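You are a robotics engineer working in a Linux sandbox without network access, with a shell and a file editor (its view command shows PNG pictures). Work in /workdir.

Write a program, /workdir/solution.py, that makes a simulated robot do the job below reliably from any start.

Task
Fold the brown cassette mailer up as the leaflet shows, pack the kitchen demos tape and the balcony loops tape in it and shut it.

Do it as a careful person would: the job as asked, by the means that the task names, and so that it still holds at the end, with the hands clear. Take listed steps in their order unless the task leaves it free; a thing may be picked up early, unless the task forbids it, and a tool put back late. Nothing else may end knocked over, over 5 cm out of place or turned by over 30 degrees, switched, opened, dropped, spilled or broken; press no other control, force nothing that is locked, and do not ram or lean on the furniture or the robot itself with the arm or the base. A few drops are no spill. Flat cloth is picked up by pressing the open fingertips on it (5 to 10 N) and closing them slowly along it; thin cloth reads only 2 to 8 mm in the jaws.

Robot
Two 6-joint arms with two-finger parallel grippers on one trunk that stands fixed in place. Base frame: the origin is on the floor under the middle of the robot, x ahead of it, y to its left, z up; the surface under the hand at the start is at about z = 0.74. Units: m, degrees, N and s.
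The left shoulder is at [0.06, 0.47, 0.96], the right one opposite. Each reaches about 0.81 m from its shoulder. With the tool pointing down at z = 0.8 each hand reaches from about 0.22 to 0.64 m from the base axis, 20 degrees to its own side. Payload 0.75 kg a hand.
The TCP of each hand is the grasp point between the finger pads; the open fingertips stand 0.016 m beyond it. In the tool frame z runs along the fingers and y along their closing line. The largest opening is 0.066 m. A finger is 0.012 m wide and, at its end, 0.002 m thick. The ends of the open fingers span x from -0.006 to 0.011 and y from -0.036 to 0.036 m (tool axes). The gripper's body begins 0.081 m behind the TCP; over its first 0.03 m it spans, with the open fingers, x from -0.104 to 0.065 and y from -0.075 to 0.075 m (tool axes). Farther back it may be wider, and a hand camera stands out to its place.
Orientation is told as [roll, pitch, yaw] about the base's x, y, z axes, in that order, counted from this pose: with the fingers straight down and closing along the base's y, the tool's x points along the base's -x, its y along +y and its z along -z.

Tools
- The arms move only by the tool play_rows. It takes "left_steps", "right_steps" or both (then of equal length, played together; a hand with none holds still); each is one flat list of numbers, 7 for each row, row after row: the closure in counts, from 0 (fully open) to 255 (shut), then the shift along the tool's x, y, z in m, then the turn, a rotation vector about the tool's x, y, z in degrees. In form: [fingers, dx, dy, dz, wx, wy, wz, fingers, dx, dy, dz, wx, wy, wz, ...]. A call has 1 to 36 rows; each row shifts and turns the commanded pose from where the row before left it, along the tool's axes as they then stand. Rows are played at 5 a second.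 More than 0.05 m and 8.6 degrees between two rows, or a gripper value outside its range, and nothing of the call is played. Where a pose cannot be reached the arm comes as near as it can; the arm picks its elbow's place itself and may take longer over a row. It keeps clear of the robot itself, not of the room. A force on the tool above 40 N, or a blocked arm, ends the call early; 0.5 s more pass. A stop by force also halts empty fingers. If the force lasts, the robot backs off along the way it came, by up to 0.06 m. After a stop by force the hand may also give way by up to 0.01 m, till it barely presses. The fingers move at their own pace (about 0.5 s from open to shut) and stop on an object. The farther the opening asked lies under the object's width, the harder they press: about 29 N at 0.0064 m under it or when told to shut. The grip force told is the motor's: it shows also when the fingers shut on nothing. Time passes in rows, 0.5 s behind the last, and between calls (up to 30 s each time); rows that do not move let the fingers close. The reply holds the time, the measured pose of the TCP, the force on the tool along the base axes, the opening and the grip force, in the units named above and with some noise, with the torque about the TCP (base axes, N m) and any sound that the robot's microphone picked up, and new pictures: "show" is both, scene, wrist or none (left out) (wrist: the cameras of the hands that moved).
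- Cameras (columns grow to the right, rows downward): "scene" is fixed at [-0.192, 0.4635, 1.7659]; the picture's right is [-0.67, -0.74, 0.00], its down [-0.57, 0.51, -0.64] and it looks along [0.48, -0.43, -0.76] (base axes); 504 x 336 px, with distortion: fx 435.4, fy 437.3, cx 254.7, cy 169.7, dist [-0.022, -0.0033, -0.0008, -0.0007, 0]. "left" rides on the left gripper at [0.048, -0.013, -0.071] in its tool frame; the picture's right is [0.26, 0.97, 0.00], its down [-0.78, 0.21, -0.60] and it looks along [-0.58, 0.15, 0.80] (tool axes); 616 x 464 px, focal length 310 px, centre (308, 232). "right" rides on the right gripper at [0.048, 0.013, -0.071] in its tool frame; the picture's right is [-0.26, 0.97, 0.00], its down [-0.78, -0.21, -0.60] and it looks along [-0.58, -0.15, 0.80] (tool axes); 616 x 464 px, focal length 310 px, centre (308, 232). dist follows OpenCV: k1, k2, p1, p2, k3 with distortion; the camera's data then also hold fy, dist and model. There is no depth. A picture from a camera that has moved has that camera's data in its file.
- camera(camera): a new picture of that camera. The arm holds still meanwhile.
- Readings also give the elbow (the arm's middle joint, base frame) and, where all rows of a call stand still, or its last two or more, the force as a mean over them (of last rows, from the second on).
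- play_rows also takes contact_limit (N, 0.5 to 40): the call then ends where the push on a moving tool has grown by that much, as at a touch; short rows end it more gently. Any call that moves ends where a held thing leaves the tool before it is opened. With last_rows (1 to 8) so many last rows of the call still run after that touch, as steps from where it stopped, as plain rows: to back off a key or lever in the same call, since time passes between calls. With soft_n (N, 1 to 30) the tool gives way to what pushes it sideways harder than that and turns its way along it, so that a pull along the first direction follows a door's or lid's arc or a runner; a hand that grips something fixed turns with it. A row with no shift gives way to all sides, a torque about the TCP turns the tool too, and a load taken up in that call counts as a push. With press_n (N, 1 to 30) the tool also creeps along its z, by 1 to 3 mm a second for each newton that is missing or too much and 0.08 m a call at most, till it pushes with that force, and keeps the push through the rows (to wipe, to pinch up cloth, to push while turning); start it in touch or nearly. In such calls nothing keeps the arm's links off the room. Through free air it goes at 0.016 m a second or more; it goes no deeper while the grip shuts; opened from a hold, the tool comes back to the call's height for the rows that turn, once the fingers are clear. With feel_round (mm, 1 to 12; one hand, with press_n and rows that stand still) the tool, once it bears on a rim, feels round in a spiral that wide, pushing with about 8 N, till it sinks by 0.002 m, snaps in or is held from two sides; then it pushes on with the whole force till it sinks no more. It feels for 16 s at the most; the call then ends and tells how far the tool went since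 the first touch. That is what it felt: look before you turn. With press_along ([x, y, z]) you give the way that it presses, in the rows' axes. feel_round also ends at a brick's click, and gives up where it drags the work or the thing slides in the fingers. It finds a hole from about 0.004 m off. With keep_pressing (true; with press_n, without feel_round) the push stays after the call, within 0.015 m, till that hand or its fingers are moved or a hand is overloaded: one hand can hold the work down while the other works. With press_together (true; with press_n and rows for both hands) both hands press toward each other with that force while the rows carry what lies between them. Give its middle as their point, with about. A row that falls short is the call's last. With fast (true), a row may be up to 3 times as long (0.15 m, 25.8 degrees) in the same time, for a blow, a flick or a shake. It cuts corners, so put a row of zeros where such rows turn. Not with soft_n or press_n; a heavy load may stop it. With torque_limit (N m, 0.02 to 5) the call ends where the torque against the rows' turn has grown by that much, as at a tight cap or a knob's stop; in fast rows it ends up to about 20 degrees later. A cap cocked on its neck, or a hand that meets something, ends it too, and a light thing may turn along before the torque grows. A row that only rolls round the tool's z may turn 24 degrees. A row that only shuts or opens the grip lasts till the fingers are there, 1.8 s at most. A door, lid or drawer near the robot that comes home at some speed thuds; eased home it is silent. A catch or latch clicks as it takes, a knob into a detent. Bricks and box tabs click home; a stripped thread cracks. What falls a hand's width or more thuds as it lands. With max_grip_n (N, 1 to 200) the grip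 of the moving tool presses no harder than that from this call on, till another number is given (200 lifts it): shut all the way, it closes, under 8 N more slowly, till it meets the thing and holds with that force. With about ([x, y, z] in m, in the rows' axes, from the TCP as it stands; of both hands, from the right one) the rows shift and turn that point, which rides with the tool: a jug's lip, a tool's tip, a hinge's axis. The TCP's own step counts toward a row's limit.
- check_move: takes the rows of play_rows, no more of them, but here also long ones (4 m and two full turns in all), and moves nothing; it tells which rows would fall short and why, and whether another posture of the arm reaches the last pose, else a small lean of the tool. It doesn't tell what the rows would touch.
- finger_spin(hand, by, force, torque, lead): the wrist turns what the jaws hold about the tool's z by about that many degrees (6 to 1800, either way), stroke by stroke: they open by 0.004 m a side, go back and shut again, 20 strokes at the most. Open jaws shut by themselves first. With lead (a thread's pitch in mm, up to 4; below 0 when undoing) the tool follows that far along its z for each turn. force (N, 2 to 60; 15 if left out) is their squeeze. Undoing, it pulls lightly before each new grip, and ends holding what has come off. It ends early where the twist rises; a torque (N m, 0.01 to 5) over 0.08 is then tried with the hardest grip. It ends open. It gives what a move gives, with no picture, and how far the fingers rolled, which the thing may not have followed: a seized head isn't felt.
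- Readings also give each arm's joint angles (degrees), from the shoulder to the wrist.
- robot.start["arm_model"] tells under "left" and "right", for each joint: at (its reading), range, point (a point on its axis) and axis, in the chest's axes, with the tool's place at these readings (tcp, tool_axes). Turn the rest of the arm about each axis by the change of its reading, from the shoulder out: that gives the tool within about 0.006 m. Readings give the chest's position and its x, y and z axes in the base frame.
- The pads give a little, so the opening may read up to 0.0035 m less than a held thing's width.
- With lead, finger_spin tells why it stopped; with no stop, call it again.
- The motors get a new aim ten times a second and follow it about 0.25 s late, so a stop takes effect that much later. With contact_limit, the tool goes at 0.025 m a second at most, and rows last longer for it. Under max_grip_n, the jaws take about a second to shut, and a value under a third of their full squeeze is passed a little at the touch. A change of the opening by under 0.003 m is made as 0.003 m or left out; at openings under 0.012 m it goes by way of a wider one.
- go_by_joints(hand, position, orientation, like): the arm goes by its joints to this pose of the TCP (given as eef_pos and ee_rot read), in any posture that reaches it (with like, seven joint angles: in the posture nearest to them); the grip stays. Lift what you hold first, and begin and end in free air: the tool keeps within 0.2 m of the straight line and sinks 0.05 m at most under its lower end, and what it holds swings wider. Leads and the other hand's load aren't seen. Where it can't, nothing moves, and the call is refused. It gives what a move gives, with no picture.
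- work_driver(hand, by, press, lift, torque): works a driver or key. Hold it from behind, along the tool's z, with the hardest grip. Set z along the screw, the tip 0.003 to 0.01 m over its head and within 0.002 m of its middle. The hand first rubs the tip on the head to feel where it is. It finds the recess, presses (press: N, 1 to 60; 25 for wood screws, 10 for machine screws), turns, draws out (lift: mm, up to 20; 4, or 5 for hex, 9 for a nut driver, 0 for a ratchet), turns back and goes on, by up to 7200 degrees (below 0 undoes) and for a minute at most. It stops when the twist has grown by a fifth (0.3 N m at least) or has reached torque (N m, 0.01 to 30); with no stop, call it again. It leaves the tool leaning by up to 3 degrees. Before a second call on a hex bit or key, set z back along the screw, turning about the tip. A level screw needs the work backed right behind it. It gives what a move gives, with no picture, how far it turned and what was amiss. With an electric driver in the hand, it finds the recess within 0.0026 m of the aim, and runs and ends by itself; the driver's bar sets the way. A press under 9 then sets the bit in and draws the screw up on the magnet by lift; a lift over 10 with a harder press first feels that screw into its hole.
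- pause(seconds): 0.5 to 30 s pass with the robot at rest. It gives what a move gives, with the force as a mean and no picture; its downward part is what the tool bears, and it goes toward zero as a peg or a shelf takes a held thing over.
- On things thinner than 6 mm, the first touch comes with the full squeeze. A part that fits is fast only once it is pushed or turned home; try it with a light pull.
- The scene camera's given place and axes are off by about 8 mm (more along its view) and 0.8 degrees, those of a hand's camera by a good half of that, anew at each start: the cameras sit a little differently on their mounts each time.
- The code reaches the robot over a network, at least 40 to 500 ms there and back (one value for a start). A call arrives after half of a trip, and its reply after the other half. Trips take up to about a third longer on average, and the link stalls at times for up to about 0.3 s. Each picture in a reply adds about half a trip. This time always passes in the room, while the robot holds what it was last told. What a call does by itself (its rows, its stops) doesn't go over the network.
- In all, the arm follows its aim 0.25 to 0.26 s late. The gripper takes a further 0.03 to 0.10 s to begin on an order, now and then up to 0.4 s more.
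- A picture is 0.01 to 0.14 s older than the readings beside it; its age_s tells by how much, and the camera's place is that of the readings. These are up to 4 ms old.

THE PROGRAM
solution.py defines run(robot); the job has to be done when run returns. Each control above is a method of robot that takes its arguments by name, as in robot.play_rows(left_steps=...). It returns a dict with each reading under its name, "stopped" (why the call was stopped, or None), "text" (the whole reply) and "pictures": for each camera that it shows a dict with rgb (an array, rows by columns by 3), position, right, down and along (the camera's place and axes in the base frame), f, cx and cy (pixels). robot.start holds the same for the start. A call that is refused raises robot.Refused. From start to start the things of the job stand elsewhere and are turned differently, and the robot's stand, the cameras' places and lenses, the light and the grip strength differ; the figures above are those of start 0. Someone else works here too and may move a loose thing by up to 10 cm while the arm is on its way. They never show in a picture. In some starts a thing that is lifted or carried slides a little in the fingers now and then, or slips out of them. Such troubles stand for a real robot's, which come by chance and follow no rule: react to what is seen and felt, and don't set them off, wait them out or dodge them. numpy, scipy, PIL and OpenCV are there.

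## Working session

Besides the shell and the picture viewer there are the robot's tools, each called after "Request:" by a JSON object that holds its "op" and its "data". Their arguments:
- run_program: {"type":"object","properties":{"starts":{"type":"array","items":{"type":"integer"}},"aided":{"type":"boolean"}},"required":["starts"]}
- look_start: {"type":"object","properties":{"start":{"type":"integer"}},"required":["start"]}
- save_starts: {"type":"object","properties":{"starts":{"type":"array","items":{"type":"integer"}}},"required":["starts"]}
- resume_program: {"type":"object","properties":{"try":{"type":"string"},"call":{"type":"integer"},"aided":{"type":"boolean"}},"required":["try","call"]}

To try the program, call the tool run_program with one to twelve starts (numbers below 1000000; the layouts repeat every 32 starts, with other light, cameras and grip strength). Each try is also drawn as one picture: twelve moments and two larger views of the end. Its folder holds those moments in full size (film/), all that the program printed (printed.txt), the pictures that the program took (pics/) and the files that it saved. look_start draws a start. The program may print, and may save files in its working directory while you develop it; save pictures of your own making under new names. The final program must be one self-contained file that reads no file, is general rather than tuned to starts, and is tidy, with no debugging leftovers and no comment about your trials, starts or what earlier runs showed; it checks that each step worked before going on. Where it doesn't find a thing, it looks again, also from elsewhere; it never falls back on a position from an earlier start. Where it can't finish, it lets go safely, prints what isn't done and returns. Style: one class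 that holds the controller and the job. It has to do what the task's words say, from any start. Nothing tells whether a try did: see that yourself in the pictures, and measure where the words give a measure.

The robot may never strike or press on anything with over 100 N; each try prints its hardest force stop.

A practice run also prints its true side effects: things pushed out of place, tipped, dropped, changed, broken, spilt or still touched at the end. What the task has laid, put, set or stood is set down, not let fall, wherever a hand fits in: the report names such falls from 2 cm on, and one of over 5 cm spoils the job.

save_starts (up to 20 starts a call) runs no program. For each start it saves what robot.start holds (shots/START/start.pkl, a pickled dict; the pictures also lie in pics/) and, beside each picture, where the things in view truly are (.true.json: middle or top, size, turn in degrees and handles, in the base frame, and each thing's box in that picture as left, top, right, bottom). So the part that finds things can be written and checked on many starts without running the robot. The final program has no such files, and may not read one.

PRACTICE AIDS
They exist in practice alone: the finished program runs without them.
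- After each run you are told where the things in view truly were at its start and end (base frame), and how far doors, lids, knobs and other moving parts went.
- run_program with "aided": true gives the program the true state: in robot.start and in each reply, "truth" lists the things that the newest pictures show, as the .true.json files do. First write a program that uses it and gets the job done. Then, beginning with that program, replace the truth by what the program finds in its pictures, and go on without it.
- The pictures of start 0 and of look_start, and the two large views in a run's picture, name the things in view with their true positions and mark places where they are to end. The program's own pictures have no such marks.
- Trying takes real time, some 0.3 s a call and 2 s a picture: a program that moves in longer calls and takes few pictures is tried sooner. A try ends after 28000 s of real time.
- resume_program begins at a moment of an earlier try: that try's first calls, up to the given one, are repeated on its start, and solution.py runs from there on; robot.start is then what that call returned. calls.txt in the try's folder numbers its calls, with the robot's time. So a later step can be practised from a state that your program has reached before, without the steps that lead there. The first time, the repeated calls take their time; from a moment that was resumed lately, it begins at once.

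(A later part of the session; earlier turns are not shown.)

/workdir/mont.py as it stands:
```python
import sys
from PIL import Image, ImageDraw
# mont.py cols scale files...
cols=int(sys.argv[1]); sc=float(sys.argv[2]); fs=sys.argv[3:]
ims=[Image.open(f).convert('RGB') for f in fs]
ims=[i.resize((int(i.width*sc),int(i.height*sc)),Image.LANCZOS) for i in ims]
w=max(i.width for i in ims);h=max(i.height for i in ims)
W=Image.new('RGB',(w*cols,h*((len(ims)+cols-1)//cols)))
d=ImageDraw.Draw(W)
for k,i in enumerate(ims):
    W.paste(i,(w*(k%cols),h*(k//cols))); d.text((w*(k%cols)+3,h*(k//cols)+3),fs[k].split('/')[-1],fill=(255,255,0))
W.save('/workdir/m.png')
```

Request:
{"op": "run_program", "data": {"starts": [5,16,23,7,11,29], "aided": true}}

```text
start 5: the program ran to its end; ended at 2037 s after 677 calls; force stops 0; side effects: none; picture: runs/053_start5/film.png
truly, at the start (base frame, m): brown cassette mailer middle [0.268, 0.118, 0.742], turned -62.0 degrees; kitchen demos tape middle [0.394, -0.117, 0.785], turned -97.0 degrees; brown cassette mailer inside top [0.271, 0.12, 0.743], turned -62.0 degrees; balcony loops tape middle [0.384, -0.197, 0.784], turned -97.0 degrees; tape stand middle [0.389, -0.157, 0.754], turned -97.0 degrees; brown cassette mailer right inner wall middle [0.351, -0.038, 0.742], turned to -0.1 degrees (shut 90.0, open 0.0); brown cassette mailer lid middle [0.41, 0.194, 0.742], turned to 0.0 degrees (shut 90.0, open 0.0); brown cassette mailer back wall middle [0.34, 0.157, 0.742], turned to -0.1 degrees (shut 90.0, open 0.0); brown cassette mailer right wall top middle [0.336, -0.01, 0.742], turned to -0.1 degrees (shut 90.0, open 0.0); brown cassette mailer left lid wing middle [0.366, 0.277, 0.742], turned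 to -0.0 degrees (shut 90.0, open 0.0); brown cassette mailer left back ear middle [0.29, 0.247, 0.742], turned to -0.0 degrees (shut 90.0, open 0.0); brown cassette mailer right lid wing middle [0.454, 0.112, 0.742], turned to -0.0 degrees (shut 90.0, open 0.0); brown cassette mailer right outer wall middle [0.321, 0.019, 0.742], turned to 0.1 degrees (shut 90.0, open 0.0); brown cassette mailer tuck flap middle [0.477, 0.23, 0.742], turned to 0.0 degrees (shut 90.0, open 0.0); brown cassette mailer right front ear middle [0.245, -0.01, 0.742], turned to -0.0 degrees (shut 90.0, open 0.0); brown cassette mailer right back ear middle [0.387, 0.065, 0.742], turned to -0.0 degrees (shut 90.0, open 0.0)
truly, at the end (base frame, m): brown cassette mailer middle [0.373, 0.112, 0.741], turned -101.0 degrees; kitchen demos tape middle [0.381, 0.109, 0.751], turned -19.0 degrees; brown cassette mailer inside top [0.377, 0.111, 0.743], turned -101.0 degrees; balcony loops tape middle [0.381, 0.108, 0.768], turned -21.0 degrees; brown cassette mailer tuck flap middle [0.407, 0.106, 0.913], turned to 63.3 degrees (shut 90.0, open 0.0); brown cassette mailer left lid wing middle [0.42, 0.176, 0.852], turned to 91.9 degrees (shut 90.0, open 0.0); brown cassette mailer right lid wing middle [0.394, 0.038, 0.852], turned to 97.9 degrees (shut 90.0, open 0.0); brown cassette mailer left wall top middle [0.388, 0.191, 0.8], turned to 89.7 degrees (shut 90.0, open 0.0); brown cassette mailer right wall top middle [0.359, 0.033, 0.8], turned to 89.7 degrees (shut 90.0, open 0.0); brown cassette mailer lid middle [0.428, 0.102, 0.85], turned to -1.4 degrees (shut 90.0, open 0.0); brown cassette mailer left outer wall middle [0.389, 0.194, 0.771], turned to 89.5 degrees (shut 90.0, open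 0.0); brown cassette mailer left front ear middle [0.359, 0.196, 0.769], turned to 89.5 degrees (shut 90.0, open 0.0); brown cassette mailer left inner wall middle [0.387, 0.187, 0.771], turned to 89.6 degrees (shut 90.0, open 0.0); brown cassette mailer right outer wall middle [0.358, 0.03, 0.771], turned to 89.5 degrees (shut 90.0, open 0.0); brown cassette mailer right inner wall middle [0.359, 0.037, 0.771], turned to 89.6 degrees (shut 90.0, open 0.0); brown cassette mailer right front ear middle [0.33, 0.038, 0.769], turned to 89.5 degrees (shut 90.0, open 0.0)
truly, parts that move: brown cassette mailer right inner wall turns from 90 (shut) to 0 (open) degrees: -0.1 at the start, -0.1 to 109.1 on the way, 89.6 at the end; brown cassette mailer lid turns from 90 (shut) to 0 (open) degrees: 0 at the start, -4.3 to 3.6 on the way, -1.4 at the end; brown cassette mailer back wall turns from 90 (shut) to 0 (open) degrees: -0.1 at the start, -0.1 to 132.6 on the way, 89.3 at the end; brown cassette mailer right wall top turns from 90 (shut) to 0 (open) degrees: -0.1 at the start, -0.2 to 98.6 on the way, 89.7 at the end; brown cassette mailer left lid wing turns from 90 (shut) to 0 (open) degrees: -0 at the start, -1.4 to 158.1 on the way, 91.9 at the end; brown cassette mailer left back ear turns from 90 (shut) to 0 (open) degrees: -0 at the start, -21.4 to 145.1 on the way, 89.4 at the end; brown cassette mailer right lid wing turns from 90 (shut) to 0 (open) degrees: -0 at the start, -0 to 163.1 on the way, 97.9 at the end; brown cassette mailer right outer wall turns from 90 (shut) to 0 (open) degrees: 0.1 at the start, -0.2 to 90.5 on the way, 89.5 at the end
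2 setbacks; Stopped: it did not work in several tries. Not done: right wing bent, lid shut.

start 16: the program crashed; ended at 173 s after 107 calls; force stops 0; side effects: none; picture: runs/053_start16/film.png
truly, at the start (base frame, m): brown cassette mailer middle [0.265, 0.158, 0.742], turned -114.0 degrees; kitchen demos tape middle [0.382, -0.051, 0.785], turned -81.0 degrees; brown cassette mailer inside top [0.269, 0.156, 0.743], turned -114.0 degrees; balcony loops tape middle [0.395, -0.13, 0.784], turned -81.0 degrees; tape stand middle [0.388, -0.09, 0.754], turned -81.0 degrees; brown cassette mailer right lid wing middle [0.376, 0.007, 0.741], turned to -0.0 degrees (shut 90.0, open 0.0); brown cassette mailer right back ear middle [0.297, 0.031, 0.742], turned to 0.0 degrees (shut 90.0, open 0.0); brown cassette mailer lid middle [0.413, 0.093, 0.742], turned to -0.0 degrees (shut 90.0, open 0.0); brown cassette mailer right wall top middle [0.207, 0.025, 0.742], turned to -0.0 degrees (shut 90.0, open 0.0); brown cassette mailer right inner wall middle [0.194, -0.004, 0.742], turned to -0.0 degrees (shut 90.0, open 0.0); brown cassette mailer right outer wall middle [0.22, 0.055, 0.742], turned to 0.0 degrees (shut 90.0, open 0.0); brown cassette mailer back wall middle [0.34, 0.125, 0.742], turned to -0.0 degrees (shut 90.0, open 0.0); brown cassette mailer tuck flap middle [0.483, 0.062, 0.742], turned to 0.0 degrees (shut 90.0, open 0.0); brown cassette mailer left back ear middle [0.38, 0.22, 0.742], turned to -0.0 degrees (shut 90.0, open 0.0); brown cassette mailer left outer wall middle [0.31, 0.261, 0.742], turned to 0.0 degrees (shut 90.0, open 0.0); brown cassette mailer front wall middle [0.191, 0.19, 0.742], turned to -0.0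 degrees (shut 90.0, open 0.0)
truly, at the end (base frame, m): brown cassette mailer middle [0.318, 0.218, 0.742], turned -124.0 degrees; kitchen demos tape middle [0.382, -0.05, 0.784], turned -81.0 degrees; brown cassette mailer inside top [0.321, 0.216, 0.743], turned -124.0 degrees; balcony loops tape middle [0.395, -0.129, 0.784], turned -81.0 degrees; brown cassette mailer right inner wall middle [0.218, 0.072, 0.742], turned to 0.0 degrees (shut 90.0, open 0.0); brown cassette mailer right wall top middle [0.236, 0.099, 0.742], turned to 0.0 degrees (shut 90.0, open 0.0); brown cassette mailer right outer wall middle [0.254, 0.125, 0.742], turned to 0.0 degrees (shut 90.0, open 0.0); brown cassette mailer right back ear middle [0.326, 0.088, 0.742], turned to 0.1 degrees (shut 90.0, open 0.0); brown cassette mailer right front ear middle [0.193, 0.179, 0.742], turned to -0.0 degrees (shut 90.0, open 0.0); brown cassette mailer right lid wing middle [0.398, 0.05, 0.742], turned to 0.0 degrees (shut 90.0, open 0.0); brown cassette mailer back wall middle [0.385, 0.172, 0.742], turned to -0.0 degrees (shut 90.0, open 0.0); tape stand middle [0.388, -0.09, 0.753], turned -81.0 degrees; brown cassette mailer front wall middle [0.251, 0.264, 0.742], turned to 0.2 degrees (shut 90.0, open 0.0); brown cassette mailer lid middle [0.451, 0.127, 0.741], turned to 0.0 degrees (shut 90.0, open 0.0); brown cassette mailer left wall top middle [0.4, 0.337, 0.742], turned to 0.0 degrees (shut 90.0, open 0.0); brown cassette mailer left inner wall middle [0.418, 0.364, 0.742], turned to 0.0 degrees (shut 90.0, open 0.0)
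truly, parts that move: brown cassette mailer right lid wing turns from 90 (shut) to 0 (open) degrees: -0 at the start, -0 to -0 on the way, 0 at the end; brown cassette mailer right back ear turns from 90 (shut) to 0 (open) degrees: 0 at the start, 0 to 0.1 on the way, 0.1 at the end; brown cassette mailer lid turns from 90 (shut) to 0 (open) degrees: -0 at the start, -0 to 0.1 on the way, 0 at the end; brown cassette mailer right wall top turns from 90 (shut) to 0 (open) degrees: -0 at the start, -0 to -0 on the way, 0 at the end; brown cassette mailer right inner wall turns from 90 (shut) to 0 (open) degrees: -0 at the start, -0 to -0 on the way, 0 at the end; brown cassette mailer right outer wall turns from 90 (shut) to 0 (open) degrees: 0 at the start, 0 to 0 on the way, 0 at the end; brown cassette mailer back wall turns from 90 (shut) to 0 (open) degrees: -0 at the start, -0 to 0.1 on the way, -0 at the end; brown cassette mailer tuck flap turns from 90 (shut) to 0 (open) degrees: 0 at the start, 0 to 0 on the way, 0 at the end
 handling of the above exception, another exception occurred:

Traceback (most recent call last):
  File "solution.py", line 1338, in run
    self.attain(*stages[0][1:])
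    ~~~~~~~~~~~^^^^^^^^^^^^^^^^
  File "solution.py", line 1406, in attain
    super().attain(done,step,changed)
    ~~~~~~~~~~~~~~^^^^^^^^^^^^^^^^^^^
  File "solution.py", line 1327, in attain
    self.let_go()
    ~~~~~~~~~~~^^
  File "solution.py", line 650, in let_go
    self.move(h, opening=min(max(self.width(h) + 14, 22), OPEN), hold=2, max_grip_n=200)
    ~~~~~~~~~^^^^^^^^^^^^^^^^^^^^^^^^^^^^^^^^^^^^^^^^^^^^^^^^^^^^^^^^^^^^^^^^^^^^^^^^^^^
  File "solution.py", line 594, in move
    self.track({h: [(T, self.arms[h].opening) for T in poses or [self.goal(h)]]}, **options)
    ~~~~~~~~~~^^^^^^^^^^^^^^^^^^^^^^^^^^^^^^^^^^^^^^^^^^^^^^^^^^^^^^^^^^^^^^^^^^^^^^^^^^^^^^
  File "solution.py", line 588, in track
    self.play({h: path[1:] + path[-1:] * hold for h, path in paths.items()}, **options)
    ~~~~~~~~~^^^^^^^^^^^^^^^^^^^^^^^^^^^^^^^^^^^^^^^^^^^^^^^^^^^^^^^^^^^^^^^^^^^^^^^^^^
  File "solution.py", line 569, in play
    raise Setback(stop)
<run_path>.Setback: right hand out of reach, approached as far as the arm can

During handling of the above exception, another exception occurred:

Traceback (most recent call last):
  File "solution.py", line 1410, in run
    try: Dev(robot).run()
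         ~~~~~~~~~~~~~~^^
  File "solution.py", line 1343, in run
    self.let_go()
    ~~~~~~~~~~~^^
  File "solution.py", line 650, in let_go
    self.move(h, opening=min(max(self.width(h) + 14, 22), OPEN), hold=2, max_grip_n=200)
    ~~~~~~~~~^^^^^^^^^^^^^^^^^^^^^^^^^^^^^^^^^^^^^^^^^^^^^^^^^^^^^^^^^^^^^^^^^^^^^^^^^^^
  File "solution.py", line 594, in move
    self.track({h: [(T, self.arms[h].opening) for T in poses or [self.goal(h)]]}, **options)
    ~~~~~~~~~~^^^^^^^^^^^^^^^^^^^^^^^^^^^^^^^^^^^^^^^^^^^^^^^^^^^^^^^^^^^^^^^^^^^^^^^^^^^^^^
  File "solution.py", line 588, in track
    self.play({h: path[1:] + path[-1:] * hold for h, path in paths.items()}, **options)
    ~~~~~~~~~^^^^^^^^^^^^^^^^^^^^^^^^^^^^^^^^^^^^^^^^^^^^^^^^^^^^^^^^^^^^^^^^^^^^^^^^^^
  File "solution.py", line 569, in play
    raise Setback(stop)
<run_path>.Setback: right hand out of reach, approached as far as the arm can

start 23: the program ran to its end; ended at 1714 s after 667 calls; force stops 0; side effects: none; picture: runs/053_start23/film.png
truly, at the start (base frame, m): brown cassette mailer middle [0.376, 0.086, 0.742], turned -119.0 degrees; kitchen demos tape middle [0.315, -0.143, 0.785], turned -67.0 degrees; brown cassette mailer inside top [0.38, 0.084, 0.743], turned -119.0 degrees; balcony loops tape middle [0.347, -0.216, 0.784], turned -67.0 degrees; tape stand middle [0.331, -0.179, 0.754], turned -67.0 degrees; blue synth plug middle [0.52, -0.306, 0.747], turned -90.0 degrees; blue synth plug middle [0.52, -0.331, 0.747], turned -90.0 degrees; brown cassette mailer front wall middle [0.305, 0.126, 0.742], turned to -0.0 degrees (shut 90.0, open 0.0); green synth plug middle [0.52, -0.352, 0.747], turned -90.0 degrees; green synth plug middle [0.52, -0.377, 0.747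], turned -90.0 degrees; brown cassette mailer left front ear middle [0.357, 0.215, 0.742], turned to -0.0 degrees (shut 90.0, open 0.0); brown cassette mailer right lid wing middle [0.471, -0.075, 0.742], turned to 0.0 degrees (shut 90.0, open 0.0); brown cassette mailer right front ear middle [0.256, 0.035, 0.742], turned to -0.0 degrees (shut 90.0, open 0.0); white synth plug middle [0.52, -0.398, 0.747], turned -90.0 degrees; brown cassette mailer left outer wall middle [0.431, 0.184, 0.742], turned to -0.0 degrees (shut 90.0, open 0.0); brown cassette mailer right outer wall middle [0.321, -0.012, 0.742], turned to 0.0 degrees (shut 90.0, open 0.0)
truly, at the end (base frame, m): brown cassette mailer middle [0.357, 0.113, 0.741], turned -102.0 degrees; kitchen demos tape middle [0.372, 0.11, 0.751], turned 176.0 degrees; brown cassette mailer inside top [0.361, 0.112, 0.743], turned -102.0 degrees; balcony loops tape middle [0.371, 0.11, 0.768], turned 171.0 degrees; brown cassette mailer tuck flap middle [0.389, 0.106, 0.913], turned to 62.6 degrees (shut 90.0, open 0.0); brown cassette mailer right lid wing middle [0.39, 0.01, 0.851], turned to 0.0 degrees (shut 90.0, open 0.0); brown cassette mailer left lid wing middle [0.405, 0.176, 0.851], turned to 89.9 degrees (shut 90.0, open 0.0); brown cassette mailer lid middle [0.41, 0.101, 0.85], turned to -0.8 degrees (shut 90.0, open 0.0); brown cassette mailer right wall top middle [0.34, 0.034, 0.8], turned to 89.7 degrees (shut 90.0, open 0.0); brown cassette mailer left wall top middle [0.374, 0.191, 0.8], turned to 86.7 degrees (shut 90.0, open 0.0); brown cassette mailer right outer wall middle [0.339, 0.031, 0.771], turned to 89.5 degrees (shut 90.0, open 0.0); brown cassette mailer left front ear middle [0.345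, 0.197, 0.769], turned to 89.5 degrees (shut 90.0, open 0.0); brown cassette mailer right inner wall middle [0.341, 0.038, 0.771], turned to 89.6 degrees (shut 90.0, open 0.0); brown cassette mailer left outer wall middle [0.375, 0.194, 0.771], turned to 89.5 degrees (shut 90.0, open 0.0); brown cassette mailer left inner wall middle [0.373, 0.187, 0.771], turned to 92.6 degrees (shut 90.0, open 0.0); brown cassette mailer right front ear middle [0.311, 0.041, 0.769], turned to 89.4 degrees (shut 90.0, open 0.0)
truly, parts that move: brown cassette mailer front wall turns from 90 (shut) to 0 (open) degrees: -0 at the start, -0 to 131.8 on the way, 90 at the end; brown cassette mailer left front ear turns from 90 (shut) to 0 (open) degrees: -0 at the start, -19.6 to 146.8 on the way, 89.5 at the end; brown cassette mailer right lid wing turns from 90 (shut) to 0 (open) degrees: 0 at the start, 0 to 0.1 on the way, 0 at the end; brown cassette mailer right front ear turns from 90 (shut) to 0 (open) degrees: -0 at the start, -0 to 147.9 on the way, 89.4 at the end; brown cassette mailer left outer wall turns from 90 (shut) to 0 (open) degrees: -0 at the start, -0 to 90.4 on the way, 89.5 at the end; brown cassette mailer right outer wall turns from 90 (shut) to 0 (open) degrees: 0 at the start, 0 to 90.5 on the way, 89.5 at the end; brown cassette mailer left wall top turns from 90 (shut) to 0 (open) degrees: 0 at the start, -0.1 to 98.8 on the way, 86.7 at the end; brown cassette mailer left inner wall turns from 90 (shut) to 0 (open) degrees: 0 at the start, 0 to 110.2 on the way, 92.6 at the end
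10 setbacks; Stopped: it did not work in several tries. Not done: right wing bent, lid shut.

start 7: the program ran to its end; ended at 2394 s after 674 calls; force stops 0; side effects: none; picture: runs/053_start7/film.png
truly, at the start (base frame, m): brown cassette mailer middle [0.391, 0.049, 0.741], turned -68.0 degrees; kitchen demos tape middle [0.401, -0.226, 0.784], turned -93.0 degrees; brown cassette mailer inside top [0.395, 0.05, 0.743], turned -68.0 degrees; balcony loops tape middle [0.397, -0.306, 0.784], turned -93.0 degrees; brown cassette mailer left outer wall middle [0.35, 0.153, 0.741], turned to -0.0 degrees (shut 90.0, open 0.0); brown cassette mailer left front ear middle [0.279, 0.115, 0.741], turned to -0.0 degrees (shut 90.0, open 0.0); brown cassette mailer front wall middle [0.316, 0.019, 0.741], turned to 0.0 degrees (shut 90.0, open 0.0); brown cassette mailer left wall top middle [0.338, 0.183, 0.741], turned to 0.0 degrees (shut 90.0, open 0.0); brown cassette mailer left back ear middle [0.428, 0.174, 0.741], turned to 0.0 degrees (shut 90.0, open 0.0); brown cassette mailer left inner wall middle [0.326, 0.213, 0.741], turned to 0.0 degrees (shut 90.0, open 0.0); brown cassette mailer back wall middle [0.467, 0.079, 0.741], turned to -0.0 degrees (shut 90.0, open 0.0); tape stand middle [0.399, -0.266, 0.753], turned -93.0 degrees; brown cassette mailer right front ear middle [0.354, -0.076, 0.741], turned to -0.0 degrees (shut 90.0, open 0.0); brown cassette mailer right outer wall middle [0.432, -0.056, 0.741], turned to -0.0 degrees (shut 90.0, open 0.0); brown cassette mailer left lid wing middle [0.507, 0.195, 0.741], turned to 0.0 degrees (shut 90.0, open 0.0); brown cassette mailer right back ear middle [0.503, -0.018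, 0.741], turned to 0.0 degrees (shut 90.0, open 0.0)
truly, at the end (base frame, m): brown cassette mailer middle [0.358, 0.1, 0.741], turned -102.0 degrees; kitchen demos tape middle [0.401, -0.226, 0.784], turned -93.0 degrees; brown cassette mailer inside top [0.362, 0.099, 0.743], turned -102.0 degrees; balcony loops tape middle [0.397, -0.306, 0.784], turned -93.0 degrees; brown cassette mailer tuck flap middle [0.414, 0.088, 0.927], turned to -0.0 degrees (shut 90.0, open 0.0); brown cassette mailer right lid wing middle [0.393, -0.003, 0.851], turned to 0.0 degrees (shut 90.0, open 0.0); brown cassette mailer left lid wing middle [0.431, 0.179, 0.851], turned to 0.1 degrees (shut 90.0, open 0.0); brown cassette mailer lid middle [0.412, 0.088, 0.85], turned to 0.0 degrees (shut 90.0, open 0.0); brown cassette mailer right wall top middle [0.342, 0.021, 0.801], turned to 73.2 degrees (shut 90.0, open 0.0); brown cassette mailer left inner wall middle [0.377, 0.189, 0.799], turned to 68.5 degrees (shut 90.0, open 0.0); brown cassette mailer left wall top middle [0.383, 0.216, 0.79], turned to 48.7 degrees (shut 90.0, open 0.0); brown cassette mailer right inner wall middle [0.343, 0.025, 0.773], turned to 105.8 degrees (shut 90.0, open 0.0); brown cassette mailer right outer wall middle [0.341, 0.018, 0.771], turned to 89.8 degrees (shut 90.0, open 0.0); brown cassette mailer right back ear middle [0.371, 0.015, 0.77], turned to 89.5 degrees (shut 90.0, open 0.0); brown cassette mailer right front ear middle [0.312, 0.027, 0.77], turned to 89.5 degrees (shut 90.0, open 0.0); brown cassette mailer left front ear middle [0.345, 0.185, 0.77], turned to 88.6 degrees (shut 90.0, open 0.0)
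truly, parts that move: brown cassette mailer left outer wall turns from 90 (shut) to 0 (open) degrees: -0 at the start, -0 to 90.7 on the way, 50.9 at the end; brown cassette mailer left front ear turns from 90 (shut) to 0 (open) degrees: -0 at the start, -19.4 to 148.1 on the way, 88.6 at the end; brown cassette mailer front wall turns from 90 (shut) to 0 (open) degrees: 0 at the start, 0 to 132.6 on the way, 88.7 at the end; brown cassette mailer left wall top turns from 90 (shut) to 0 (open) degrees: 0 at the start, -0.1 to 98.7 on the way, 48.7 at the end; brown cassette mailer left back ear turns from 90 (shut) to 0 (open) degrees: 0 at the start, -22 to 138.6 on the way, 85.2 at the end; brown cassette mailer left inner wall turns from 90 (shut) to 0 (open) degrees: 0 at the start, 0 to 129.1 on the way, 68.5 at the end; brown cassette mailer back wall turns from 90 (shut) to 0 (open) degrees: -0 at the start, -0 to 132.3 on the way, 88.6 at the end; brown cassette mailer right front ear turns from 90 (shut) to 0 (open) degrees: -0 at the start, -0 to 144.2 on the way, 89.5 at the end
10 setbacks; Stopped: it did not work in several tries. Not done: left side wall rolled, kitchen demos tape packe

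start 11: the program ran to its end; ended at 257 s after 160 calls; force stops 0; side effects: none; picture: runs/053_start11/film.png
truly, at the start (base frame, m): brown cassette mailer middle [0.369, 0.19, 0.741], turned -56.0 degrees; kitchen demos tape middle [0.341, -0.12, 0.784], turned -80.0 degrees; brown cassette mailer inside top [0.372, 0.192, 0.743], turned -56.0 degrees; balcony loops tape middle [0.355, -0.198, 0.784], turned -80.0 degrees; tape stand middle [0.348, -0.159, 0.753], turned -80.0 degrees; brown cassette mailer back wall middle [0.436, 0.236, 0.741], turned to -0.0 degrees (shut 90.0, open 0.0); brown cassette mailer front wall middle [0.302, 0.144, 0.741], turned to 0.0 degrees (shut 90.0, open 0.0); brown cassette mailer right outer wall middle [0.432, 0.097, 0.741], turned to -0.0 degrees (shut 90.0, open 0.0); brown cassette mailer left outer wall middle [0.306, 0.283, 0.741], turned to -0.0 degrees (shut 90.0, open 0.0); brown cassette mailer right back ear middle [0.493, 0.15, 0.741], turned to 0.0 degrees (shut 90.0, open 0.0); brown cassette mailer right front ear middle [0.36, 0.06, 0.741], turned to -0.0 degrees (shut 90.0, open 0.0); brown cassette mailer left back ear middle [0.377, 0.32, 0.741], turned to 0.0 degrees (shut 90.0, open 0.0); brown cassette mailer left front ear middle [0.245, 0.23, 0.741], turned to -0.0 degrees (shut 90.0, open 0.0); brown cassette mailer right wall top middle [0.45, 0.07, 0.741], turned to 0.0 degrees (shut 90.0, open 0.0); brown cassette mailer left wall top middle [0.288, 0.31, 0.741], turned to 0.0 degrees (shut 90.0, open 0.0); brown cassette mailer lid middle [0.502, 0.281, 0.741], turned to -0.0 degrees (shut 90.0, open 0.0)
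truly, at the end (base frame, m): brown cassette mailer middle [0.314, 0.223, 0.741], turned -54.0 degrees; kitchen demos tape middle [0.341, -0.12, 0.784], turned -80.0 degrees; brown cassette mailer inside top [0.317, 0.225, 0.743], turned -54.0 degrees; balcony loops tape middle [0.355, -0.198, 0.784], turned -80.0 degrees; brown cassette mailer left back ear middle [0.319, 0.353, 0.742], turned to 0.0 degrees (shut 90.0, open 0.0); brown cassette mailer left outer wall middle [0.248, 0.314, 0.742], turned to 0.0 degrees (shut 90.0, open 0.0); brown cassette mailer left wall top middle [0.229, 0.341, 0.742], turned to -0.0 degrees (shut 90.0, open 0.0); brown cassette mailer left lid wing middle [0.391, 0.393, 0.742], turned to 0.0 degrees (shut 90.0, open 0.0); brown cassette mailer left inner wall middle [0.211, 0.367, 0.742], turned to -0.0 degrees (shut 90.0, open 0.0); brown cassette mailer right front ear middle [0.309, 0.093, 0.742], turned to 0.0 degrees (shut 90.0, open 0.0); brown cassette mailer back wall middle [0.38, 0.271, 0.741], turned to -0.0 degrees (shut 90.0, open 0.0); brown cassette mailer right inner wall middle [0.417, 0.08, 0.741], turned to -0.0 degrees (shut 90.0, open 0.0); brown cassette mailer right wall top middle [0.398, 0.106, 0.741], turned to 0.0 degrees (shut 90.0, open 0.0); tape stand middle [0.348, -0.159, 0.753], turned -80.0 degrees; brown cassette mailer lid middle [0.445, 0.317, 0.742], turned to 0.0 degrees (shut 90.0, open 0.0); brown cassette mailer right outer wall middle [0.379, 0.132, 0.741], turned to -0.0 degrees (shut 90.0, open 0.0)
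truly, parts that move: brown cassette mailer back wall turns from 90 (shut) to 0 (open) degrees: -0 at the start, -0 to -0 on the way, -0 at the end; brown cassette mailer front wall turns from 90 (shut) to 0 (open) degrees: 0 at the start, 0 to 0 on the way, 0 at the end; brown cassette mailer right outer wall turns from 90 (shut) to 0 (open) degrees: -0 at the start, -0 to -0 on the way, -0 at the end; brown cassette mailer left outer wall turns from 90 (shut) to 0 (open) degrees: -0 at the start, -0 to -0 on the way, 0 at the end; brown cassette mailer right back ear turns from 90 (shut) to 0 (open) degrees: 0 at the start, 0 to 0 on the way, 0 at the end; brown cassette mailer right front ear turns from 90 (shut) to 0 (open) degrees: -0 at the start, -0 to -0 on the way, 0 at the end; brown cassette mailer left back ear turns from 90 (shut) to 0 (open) degrees: 0 at the start, 0 to 0 on the way, 0 at the end; brown cassette mailer left front ear turns from 90 (shut) to 0 (open) degrees: -0 at the start, -0 to -0 on the way, 0 at the end
9 setbacks; Stopped: it did not work in several tries. Not done: back wall up, front wall up, left ears in, righ

start 29: the program ran to its end; ended at 2040 s after 648 calls; force stops 0; side effects: none; picture: runs/053_start29/film.png
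truly, at the start (base frame, m): brown cassette mailer middle [0.353, 0.184, 0.741], turned -122.0 degrees; kitchen demos tape middle [0.359, -0.129, 0.784], turned -97.0 degrees; brown cassette mailer inside top [0.356, 0.182, 0.743], turned -122.0 degrees; balcony loops tape middle [0.349, -0.208, 0.784], turned -97.0 degrees; brown cassette mailer back wall middle [0.423, 0.141, 0.741], turned to -0.0 degrees (shut 90.0, open 0.0); brown cassette mailer front wall middle [0.284, 0.226, 0.741], turned to 0.0 degrees (shut 90.0, open 0.0); brown cassette mailer left outer wall middle [0.412, 0.28, 0.741], turned to -0.0 degrees (shut 90.0, open 0.0); brown cassette mailer left back ear middle [0.475, 0.23, 0.741], turned to 0.0 degrees (shut 90.0, open 0.0); brown cassette mailer right outer wall middle [0.294, 0.088, 0.741], turned to -0.0 degrees (shut 90.0, open 0.0); brown cassette mailer left front ear middle [0.339, 0.314, 0.741], turned to -0.0 degrees (shut 90.0, open 0.0); brown cassette mailer left wall top middle [0.429, 0.307, 0.741], turned to 0.0 degrees (shut 90.0, open 0.0); brown cassette mailer right back ear middle [0.367, 0.054, 0.741], turned to 0.0 degrees (shut 90.0, open 0.0); brown cassette mailer lid middle [0.491, 0.1, 0.741], turned to -0.0 degrees (shut 90.0, open 0.0); brown cassette mailer right front ear middle [0.231, 0.138, 0.741], turned to -0.0 degrees (shut 90.0, open 0.0); brown cassette mailer right wall top middle [0.277, 0.061, 0.741], turned to 0.0 degrees (shut 90.0, open 0.0); brown cassette mailer left inner wall middle [0.446, 0.335, 0.741], turned to 0.0 degrees (shut 90.0, open 0.0)
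truly, at the end (base frame, m): brown cassette mailer middle [0.368, 0.114, 0.741], turned -101.0 degrees; kitchen demos tape middle [0.379, 0.109, 0.751], turned -23.0 degrees; brown cassette mailer inside top [0.371, 0.113, 0.743], turned -101.0 degrees; balcony loops tape middle [0.38, 0.108, 0.768], turned -26.0 degrees; brown cassette mailer right lid wing middle [0.388, 0.04, 0.852], turned to 99.8 degrees (shut 90.0, open 0.0); brown cassette mailer tuck flap middle [0.399, 0.108, 0.908], turned to 76.0 degrees (shut 90.0, open 0.0); brown cassette mailer left lid wing middle [0.415, 0.178, 0.852], turned to 89.9 degrees (shut 90.0, open 0.0); brown cassette mailer right wall top middle [0.352, 0.035, 0.8], turned to 87.1 degrees (shut 90.0, open 0.0); brown cassette mailer lid middle [0.422, 0.103, 0.85], turned to -1.4 degrees (shut 90.0, open 0.0); brown cassette mailer left wall top middle [0.383, 0.193, 0.8], turned to 88.0 degrees (shut 90.0, open 0.0); brown cassette mailer right outer wall middle [0.351, 0.032, 0.771], turned to 89.5 degrees (shut 90.0, open 0.0); brown cassette mailer right inner wall middle [0.352, 0.039, 0.771], turned to 92.2 degrees (shut 90.0, open 0.0); brown cassette mailer left outer wall middle [0.384, 0.196, 0.771], turned to 89.5 degrees (shut 90.0, open 0.0); brown cassette mailer left front ear middle [0.354, 0.198, 0.769], turned to 89.5 degrees (shut 90.0, open 0.0); brown cassette mailer left inner wall middle [0.383, 0.189, 0.771], turned to 91.3 degrees (shut 90.0, open 0.0); brown cassette mailer front wall middle [0.316, 0.124, 0.77], turned to 90.2 degrees (shut 90.0, open 0.0)
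truly, parts that move: brown cassette mailer back wall turns from 90 (shut) to 0 (open) degrees: -0 at the start, -0.1 to 132.3 on the way, 89.2 at the end; brown cassette mailer front wall turns from 90 (shut) to 0 (open) degrees: 0 at the start, 0 to 133.6 on the way, 90.2 at the end; brown cassette mailer left outer wall turns from 90 (shut) to 0 (open) degrees: -0 at the start, -0 to 90.4 on the way, 89.5 at the end; brown cassette mailer left back ear turns from 90 (shut) to 0 (open) degrees: 0 at the start, -21.4 to 137.3 on the way, 89.4 at the end; brown cassette mailer right outer wall turns from 90 (shut) to 0 (open) degrees: -0 at the start, -0 to 90.5 on the way, 89.5 at the end; brown cassette mailer left front ear turns from 90 (shut) to 0 (open) degrees: -0 at the start, -19.4 to 145.8 on the way, 89.5 at the end; brown cassette mailer left wall top turns from 90 (shut) to 0 (open) degrees: 0 at the start, 0 to 98.9 on the way, 88 at the end; brown cassette mailer right back ear turns from 90 (shut) to 0 (open) degrees: 0 at the start, -6.8 to 133.8 on the way, 89.4 at the end
0 setbacks; Stopped: it did not work in several tries. Not done: right wing bent, lid shut.
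```

```bash
cd /workdir; cat > lg.sh <<'E'
#!/bin/bash
# lg.sh run [from line] [lines]
for d in runs/$1*; do echo "== $d"; tail -n +${2:-1} $(find $d -name log.txt) | cut -c1-190 | head -${3:-99}; done
E
chmod +x lg.sh; ./lg.sh 053_start5 1 48; ./lg.sh 053_start16; ./lg.sh 053_start11 1 9;  ./lg.sh 053_start29 18 16
```

```text
== runs/053_start5
48 CAL True good [8, 10] misfit 0.87 cpu 4 [-0.6  0.2 -0.1  0.4  0.9 -1.2] [-0.2  0.6 -0.4  0.1  0.7 -2.1]
52 t108 box 268,117,29 e[ 0.  -0.6  0.7] q0.89 c0 
65 t128 box 270,215,13 e[-0.7  0.4  0. ] q0.96 c0 ba=-0/-0 lbe=0/0
76 t145 box 290,217,10 e[-0.1 -0.1  0.1] q0.95 c0 ba=-0/0 lbe=-0/0
93 t170 box 304,213,4 e[-0.2  0.3  0.6] q0.98 c0 ba=-0/0 lbe=0/0
107 t198 box 303,213,4 e[-1.   0.8 -0.1] q0.98 c0 ba=-0/-0 lbe=13/12
122 t229 box 303,207,4 e[-0.8  0.5  0.7] q0.98 c0 ba=0/-0 lbe=30/30
140 t303 box 421,215,-9 e[-0.2  1.6  0.9] q0.97 c0 ba=76/76 lbe=-4/-4
154 t331 box 420,215,-8 e[-0.9  1.3  0.8] q0.96 c0 fr=-0 lfe=13/12
171 t364 box 420,215,-7 e[-0.3  1.2  0.1] q0.96 c0 fr=-1 lfe=30/29
187 t435 box 347,192,-6 e[-0.9  0.9  0. ] q0.96 c0 fr=80 lfe=0/0
215 t554 box 349,192,-6 e[-0.9  0.2  0.8] q0.95 c0 fr=80 ba=63 lfe=89/89 lbe=87/78
245 t683 box 351,193,-6 e[-0.5  1.5 -0. ] q0.97 c1 fr=80/80 ba=62/62 lbe=86/78 rfe=83/86 rbe=81/79
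274 t775 box 341,122,-5 e[-0.5  1.2  0.8] q0.79 c1 lbe=85/78 lo=0/10 ro=51/51 rt=29/29 ri=0/1
  291 heard click, click
309 t863 box 338,117,-6 e[-0.3  1.6  0.1] q0.79 c1 lfe=89/80 lbe=86/70 lo=0/9 ro=91/90 rt=88/91 ri=88/89
  337 heard click, click
351 t993 box 355,116,-10 e[-0.8  1.1 -0.1] q0.87 c1 lo=90/90 lt=93/90 li=88/89
  356 kitchen demos tape [ 392.  -115.3] -7.1 ([0.394, -0.117, 0.784], -7.0)
380 t1049 box 355,115,-11 e[-0.4  0.9 -0.1] q0.93 c0 
  centre [13.   4.5] (array([13.6,  3.7, 11. ]), np.float64(3.0), 90) [2. 0.]
395 t1077 box 355,115,-11 e[-0.3  1.  -0. ] q0.94 c0 
  lies [13.5 -1. ] -90 [1. 1.] [14.5 -1.3 11. ]
  402 balcony loops tape [ 381.6 -195.6] -6.8 ([0.384, -0.198, 0.784], -7.0)
423 t1131 box 356,115,-11 e[-0.7  1.  -0.2] q0.94 c0 
  lies [-20.5  12. ] -90 [-49. -67.] [13.5 -1.4 11. ]
  centre [16.5  1.5] (array([16.1,  1.1, 28. ]), np.float64(148.0), 90) [-2. -3.]
436 t1156 box 356,115,-11 e[-0.4  0.9 -0.3] q0.94 c0 
  lies [15.5 -1.5] -90 [-2. -3.] [15.7 -2.  28. ]
455 t1231 box 358,113,-11 e[-0.   1.2  0.6] q0.91 c1 fl=76/77
474 t1304 box 361,114,-11 e[0.4 1.  0.8] q0.94 c1 li=-1/-1 lw=94/92
Setback: the right arm would pass a joint's limit
496 t1350 box 360,114,-11 e[0.2 1.  0.9] q0.90 c1 li=-0/-1 fl=74/63 rw=0/0
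Setback: the right arm would pass a joint's limit
514 t1392 box 362,113,-11 e[0.  1.5 0.1] q0.92 c1 li=-1/-1 rw=0/0
536 t1476 box 364,114,-11 e[-0.1  1.9  0.3] q0.94 c0 li=-1/-1 rw=84/96
558 t1558 box 367,113,-11 e[0.3 1.3 0.3] q0.95 c1 li=-1/-1 rw=85/97
576 t1636 box 367,113,-11 e[0.3 1.1 0.4] q0.95 c1 li=-1/-1 rw=84/98
595 t1715 box 368,113,-10 e[0.2 1.1 0.6] q0.95 c1 li=-1/-1 rfe=84/90 rw=84/98
616 t1796 box 370,112,-10 e[0.  1.5 0.7] q0.95 c1 li=-1/-1 rfe=84/90 rw=85/98
638 t1878 box 371,113,-10 e[0.7 1.1 0.6] q0.96 c0 li=-1/-1 rfe=84/90 rw=85/98
659 t1959 box 373,113,-10 e[0.5 2.  0.8] q0.95 c1 li=-1/-1 rfe=83/90 rw=83/98
677 t2037 box 374,113,-10 e[0.8 1.6 0.9] q0.95 c0 li=-1/-1 rfe=83/90 rw=84/98
Stopped: it did not work in several tries. Not done: right wing bent, lid shut.
== runs/053_start16
48 CAL True good [9, 10] misfit 0.82 cpu 6 [-1.1 -0.2 -0.1  4.6 -2.5  0.4] [-0.4  0.5 -0.5  0.4 -1.6  2.6]
52 t101 box 275,156,-24 e[10.2  1.8  0.2] q0.88 c0 
63 t118 box 314,224,-33 e[9.3 2.7 0. ] q0.99 c0 ba=-0 lbe=0/0
Setback: right hand out of reach, approached as far as the arm can
88 t149 box 321,220,-34 e[9.1 2.1 0.4] q0.98 c0 ba=-0/0 lbe=0/0
Setback: right hand out of reach, approached as far as the arm can
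Stopped: right hand out of reach, approached as far as the arm can. Not done: back wall up, front wall up, left ears in, right ears in, right side wall rolled, left side wall rolled, kitchen
== runs/053_start11
44 CAL True good [10, 8] misfit 0.81 cpu 4 [-0.3  0.2 -0.3  1.  -0.   4.2] [-0.5 -0.4  0.2  1.6 -0.  -1.1]
48 t99 box 369,189,34 e[-0.2 -0.6  0.2] q0.97 c0 
60 t117 box 315,223,36 e[ 0.3 -0.5 -0.2] q0.94 c0 ba=0/-0 lbe=0/0
Setback: the right hand does not reach
72 t134 box 314,223,36 e[-0.  -0.4 -0.3] q0.93 c0 ba=0/-0 lbe=0/0
Setback: the right hand does not reach
85 t151 box 314,223,36 e[ 0.1 -0.4 -0.3] q0.93 c0 ba=0/-0 lbe=0/0
Setback: the right hand does not reach
95 t166 box 315,223,36 e[ 0.3 -0.4 -0.3] q0.93 c0 ba=0/-0 lbe=0/0
== runs/053_start29
  339 kitchen demos tape [ 363.2 -125.4] -6.3 ([0.359, -0.129, 0.784], -7.0)
361 t1006 box 359,114,-10 e[0.3 1.7 1.2] q0.95 c0 
  centre [12.5  1. ] (array([14.3, -0.3, 11. ]), np.float64(0.0), 90) [1. 1.]
376 t1032 box 359,114,-10 e[0.4 1.6 1.1] q0.95 c0 
  lies [14.  -0.5] -90 [2. 2.] [14.7 -2.2 11. ]
  381 balcony loops tape [ 353.6 -206. ] -6.9 ([0.349, -0.209, 0.784], -7.0)
403 t1084 box 359,114,-10 e[-0.7  1.5  1.2] q0.95 c0 
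  lies [-20.5  27.5] -90 [-66. -69.] [13.7 -2.4 11. ]
  centre [16.5 -2. ] (array([15.9, -3. , 28. ]), np.float64(-30.0), 90) [-1. -3.]
416 t1109 box 359,114,-10 e[-0.3  1.5  1.2] q0.95 c0 
  lies [15.5 -1.5] -90 [-2. -3.] [15.9 -3.  28. ]
434 t1182 box 361,113,-10 e[0.8 2.  0.9] q0.95 c0 fl=77/76
456 t1256 box 362,113,-10 e[-0.3  1.4  0.7] q0.95 c1 li=-1/-1 lw=94/90
475 t1336 box 363,114,-10 e[0.3 1.5 0.7] q0.94 c1 li=-1/-1 rw=83/97
494 t1414 box 363,114,-10 e[0.1 1.5 0.9] q0.94 c1 li=-2/-1 rw=77/99
513 t1492 box 364,115,-10 e[0.2 1.9 0.8] q0.94 c1 li=-2/-1 rw=77/99
```

```bash
cd /workdir && ./lg.sh 053_start23 10 27; ./lg.sh 053_start7 10 16
```

```text
== runs/053_start23
178 t414 box 346,194,-6 e[ 0.8  0.  -0.4] q0.96 c0 fr=79 lfe=-1/-0
209 t536 box 347,195,-7 e[ 1.1 -0.1 -0.8] q0.97 c1 fr=79 ba=64 lfe=97/88 lbe=88/79
238 t662 box 347,196,-6 e[ 1.4 -0.1 -0.4] q0.97 c0 fr=79/78 ba=63/63 lfe=97/88 lbe=87/79 rfe=84/88 rbe=82/80
264 t750 box 336,124,-5 e[1.  0.5 0. ] q0.82 c1 lfe=97/88 lbe=86/78 lo=0/10 ro=52/51 rt=24/28 ri=5/2
  281 heard click, click
297 t834 box 334,120,-6 e[ 0.5  0.2 -0.7] q0.85 c1 lfe=97/85 lbe=86/75 lo=0/9 ro=91/90 rt=88/91 ri=88/88
  328 heard click, click
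342 t966 box 357,113,-11 e[ 1.4  0.6 -0.8] q0.92 c1 lo=91/90 lt=89/88 li=88/92
  347 kitchen demos tape [ 315.  -141.3] 23.2 ([0.315, -0.142, 0.784], 23.0)
369 t1017 box 356,113,-11 e[ 1.   0.4 -0.3] q0.96 c0 
  centre [13.   1.5] (array([13.9,  1.7, 11. ]), np.float64(2.0), 90) [2. 0.]
384 t1044 box 356,113,-11 e[ 0.7  0.4 -0.4] q0.96 c0 
  lies [13.5 -0. ] -90 [1. 1.] [14.3 -0.3 11. ]
  389 balcony loops tape [ 347.2 -215.5] 22.8 ([0.347, -0.217, 0.784], 23.0)
409 t1093 box 357,113,-12 e[ 1.2  0.4 -0.9] q0.95 c0 
  lies [0. 0.] 0 [-109  -70] [14.3 -0.3 11. ]
  centre [16.  1.] (array([16.3,  0.1, 28. ]), np.float64(0.0), 90) [-1. -4.]
423 t1119 box 357,113,-12 e[ 1.2  0.4 -0.9] q0.93 c0 
  lies [16.5  0. ] -90 [-1. -3.] [16.3  0.1 28. ]
442 t1193 box 360,113,-12 e[ 1.6 -0.  -0. ] q0.92 c0 fl=76/76
463 t1267 box 360,113,-12 e[ 0.9  0.6 -0. ] q0.94 c1 li=-2/-1 lw=93/90
Setback: the right arm would pass a joint's limit
482 t1310 box 360,113,-12 e[ 1.6  0.7 -0.2] q0.89 c1 li=-1/-1 fl=72/63 rw=1/0
Setback: the right arm would pass a joint's limit
502 t1353 box 360,113,-12 e[ 1.3  0.5 -0.3] q0.95 c1 li=-1/-1 rw=0/0
Setback: the right arm would pass a joint's limit
523 t1399 box 361,113,-12 e[ 1.6  0.6 -0.2] q0.96 c1 li=-1/-1 rw=0/0
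== runs/053_start7
177 t457 box 348,196,-7 e[-1.6  1.1  0.1] q0.96 c0 fr=79 lfe=-1/-0
207 t585 box 349,195,-7 e[-1.3  0.9  0.1] q0.95 c0 fr=79 ba=64 lfe=97/89 lbe=89/76
235 t717 box 348,195,-7 e[-1.6  1.7 -0.7] q0.96 c0 fr=79/79 ba=60/60 lfe=96/89 lbe=89/76 rfe=84/86 rbe=83/81
264 t814 box 336,124,-5 e[-1.7  1.1  0.1] q0.84 c1 lfe=96/88 lbe=88/75 lo=0/10 ro=50/51 rt=27/28 ri=2/2
  281 heard click, click
298 t906 box 333,120,-6 e[-2.1  1.9 -0.4] q0.85 c1 lfe=96/83 lbe=88/69 lo=0/9 ro=91/90 rt=89/91 ri=88/88
Setback: the left hand does not hold the side wall: it is 29.5 mm open
341 t1034 box 364,155,-8 e[-1.4  2.  -0.7] q0.79 c1 lfe=96/88 lo=105/51 lt=4/47 li=9/71
Setback: the left arm would pass a joint's limit
379 t1188 box 353,98,-13 e[-2.7  1.8 -0.7] q0.73 c1 lfe=82/89 lo=95/51 lt=11/47 li=16/70
Setback: the left arm would pass a joint's limit
417 t1342 box 358,103,-12 e[-1.7  1.9 -0.1] q0.73 c1 lfe=82/89 lo=91/51 lt=14/47 li=20/70
Setback: the left arm would pass a joint's limit
454 t1494 box 353,93,-15 e[-2.1  0.8 -0.3] q0.73 c1 lfe=82/89 lo=88/51 lt=17/48 li=22/69
Setback: the left arm would pass a joint's limit
489 t1644 box 353,101,-13 e[-2.1  1.8 -0.2] q0.73 c1 lfe=82/89 lo=85/51 lt=20/48 li=25/69
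```

```bash
cd /workdir && sed -n 296,342p runs/053_start7/calls.txt | cut -c1-150; ls runs/053_start7/film runs/053_start7/pics | tail -60 | tr '\n' ' '
```

```text
296 903.2 s play_rows
297 904.4 s play_rows
298 905.9 s play_rows
299 910.4 s play_rows
300 914.9 s play_rows
301 917.0 s play_rows
302 918.2 s play_rows
303 919.5 s play_rows
304 920.7 s play_rows
305 921.9 s play_rows
306 923.5 s play_rows
307 925.1 s play_rows
308 927.0 s play_rows
309 928.3 s play_rows
310 932.2 s play_rows
311 934.9 s play_rows
312 938.3 s play_rows
313 969.1 s pause
314 971.6 s play_rows
315 973.5 s play_rows
316 975.9 s play_rows
317 979.4 s play_rows
318 982.0 s play_rows
319 985.5 s play_rows
320 991.4 s play_rows
321 992.6 s play_rows
322 994.5 s play_rows
323 997.5 s play_rows
324 1000.7 s play_rows
325 1004.2 s play_rows
326 1005.6 s play_rows
327 1007.8 s play_rows
328 1009.6 s play_rows
329 1011.3 s play_rows
330 1012.7 s play_rows
331 1014.6 s play_rows
332 1018.5 s play_rows
333 1022.8 s play_rows
334 1024.0 s play_rows
335 1025.5 s play_rows
336 1027.6 s play_rows
337 1029.0 s play_rows
338 1030.1 s play_rows
339 1031.5 s play_rows
340 1032.8 s play_rows
341 1034.2 s play_rows
342 1038.8 s play_rows
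247_left.json 247_left.png 248_right.json 248_right.png 278_left.json 278_left.png 279_right.json 279_right.png 309_left.json 309_left.png 310_right.json 310_right.png 345_left.json 345_left.png 346_right.json 346_right.png 384_left.json 384_left.png 385_right.json 385_right.png 391_left.json 391_left.png 392_right.json 392_right.png 431_left.json 431_left.png 432_right.json 432_right.png 471_left.json 471_left.png 472_right.json 472_right.png 510_left.json 510_left.png 511_right.json 511_right.png 547_left.json 547_left.png 548_right.json 548_right.png 586_left.json 586_left.png 587_right.json 587_right.png 624_left.json 624_left.png 625_right.json 625_right.png 664_left.json 664_left.png 665_right.json 665_right.png 703_left.json 703_left.png 704_right.json 704_right.png 738_left.json 738_left.png 739_right.json 739_right.png 
```

```bash
cd /workdir && sed -n 63,80p runs/053_start16/calls.txt | cut -c1-200; cat dev/vt.py | head -50
```

```text
63 117.9 s play_rows
64 120.3 s play_rows
65 121.9 s play_rows
66 122.8 s play_rows
67 123.8 s play_rows
68 124.8 s play_rows
69 126.5 s play_rows
70 128.1 s play_rows
71 129.0 s play_rows
72 130.0 s play_rows
73 130.9 s play_rows
74 131.9 s play_rows
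75 133.0 s play_rows
76 133.8 s play_rows
77 134.9 s play_rows
78 136.4 s play_rows
79 138.0 s play_rows
80 139.1 s play_rows
import sys,time,glob;sys.path.insert(0,'/workdir/dev')
from mock2 import *
def cuboid(T, size): return np.array([(*size * (np.array(corner) - .5), 1) for corner in np.ndindex(2, 2, 2)]) @ T.T
from PIL import Image
def load(run,n):
    m=MailerPacker.__new__(MailerPacker);m.__dict__.update(pickle.load(open(f'/workdir/runs/{run}/s{n}.pkl','rb')));return m
def mkview(d):
    v=SimpleNamespace(**d);v.rgb=cv2.imdecode(d['png'],1);read_colours(v,v.rgb);return v
def picview(m,run,name):
    st=int(run.split('start')[1])%32;h=name.split('_')[1];nom=MailerPacker(Robot(st)).arms[h].mount
    j=json.load(open(f'/workdir/runs/{run}/pics/{name}.json'));u,_,w=np.linalg.svd(np.c_[j['right'],j['down'],j['along']])
    q=inverse(h,pose(1000*np.array(j['position']),u@w)@inv(nom))
    v=SimpleNamespace(hand=h,joints=q,focal=j['f'],centre=np.array([j['cx'],j['cy']]),camera=m.tcp(h,q)@m.arms[h].mount,rgb=np.array(Image.open(f'/workdir/runs/{run}/pics/{name}.png').convert('RGB')))
    read_colours(v,v.rgb);return v
def draw(v,bodies,colour=None,camera=None):
    im=v.rgb.copy()
    if colour: im=(im*.6).astype(np.uint8);im[cv2.resize(v.marks[colour],im.shape[1::-1])>0]+=100
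    for b in bodies:
        c=project(v,b@inv(v.camera if camera is None else camera).T);cv2.polylines(im,[cv2.convexHull(np.round(16*np.clip(c-.5,-2000,2000)).astype(np.int32))],True,(0,255,0),1,cv2.LINE_AA,4)
    return im
def sheet(ims,cols=3,scale=.8):
    ims=[cv2.resize(i,None,fx=scale,fy=scale,interpolation=cv2.INTER_AREA) for i in ims];ims+=[ims[0]*0]*(-len(ims)%cols)
    Image.fromarray(np.vstack([np.hstack(ims[i:i+cols]) for i in range(0,len(ims),cols)])).save('/workdir/m.png')
```

```bash
cd /workdir && python3 mont.py 2 1 runs/053_start7/pics/{309_left,310_right,345_left,346_right}.png; ls runs/053_start7/film; cat runs/053_start7/pics/345_left.json | head -c 600
```

```text
00_0s.png
01_45s.png
02_103s.png
03_156s.png
04_247s.png
05_437s.png
06_786s.png
07_1028s.png
08_1294s.png
09_1552s.png
10_1960s.png
11_2394s.png
{"position": [0.3168, 0.3325, 1.0602], "right": [0.9809, 0.1865, -0.0547], "down": [0.1488, -0.5396, 0.8287], "along": [0.125, -0.821, -0.557], "f": 309.9, "cx": 308.0, "cy": 232.0, "age_s": 0.018}
```

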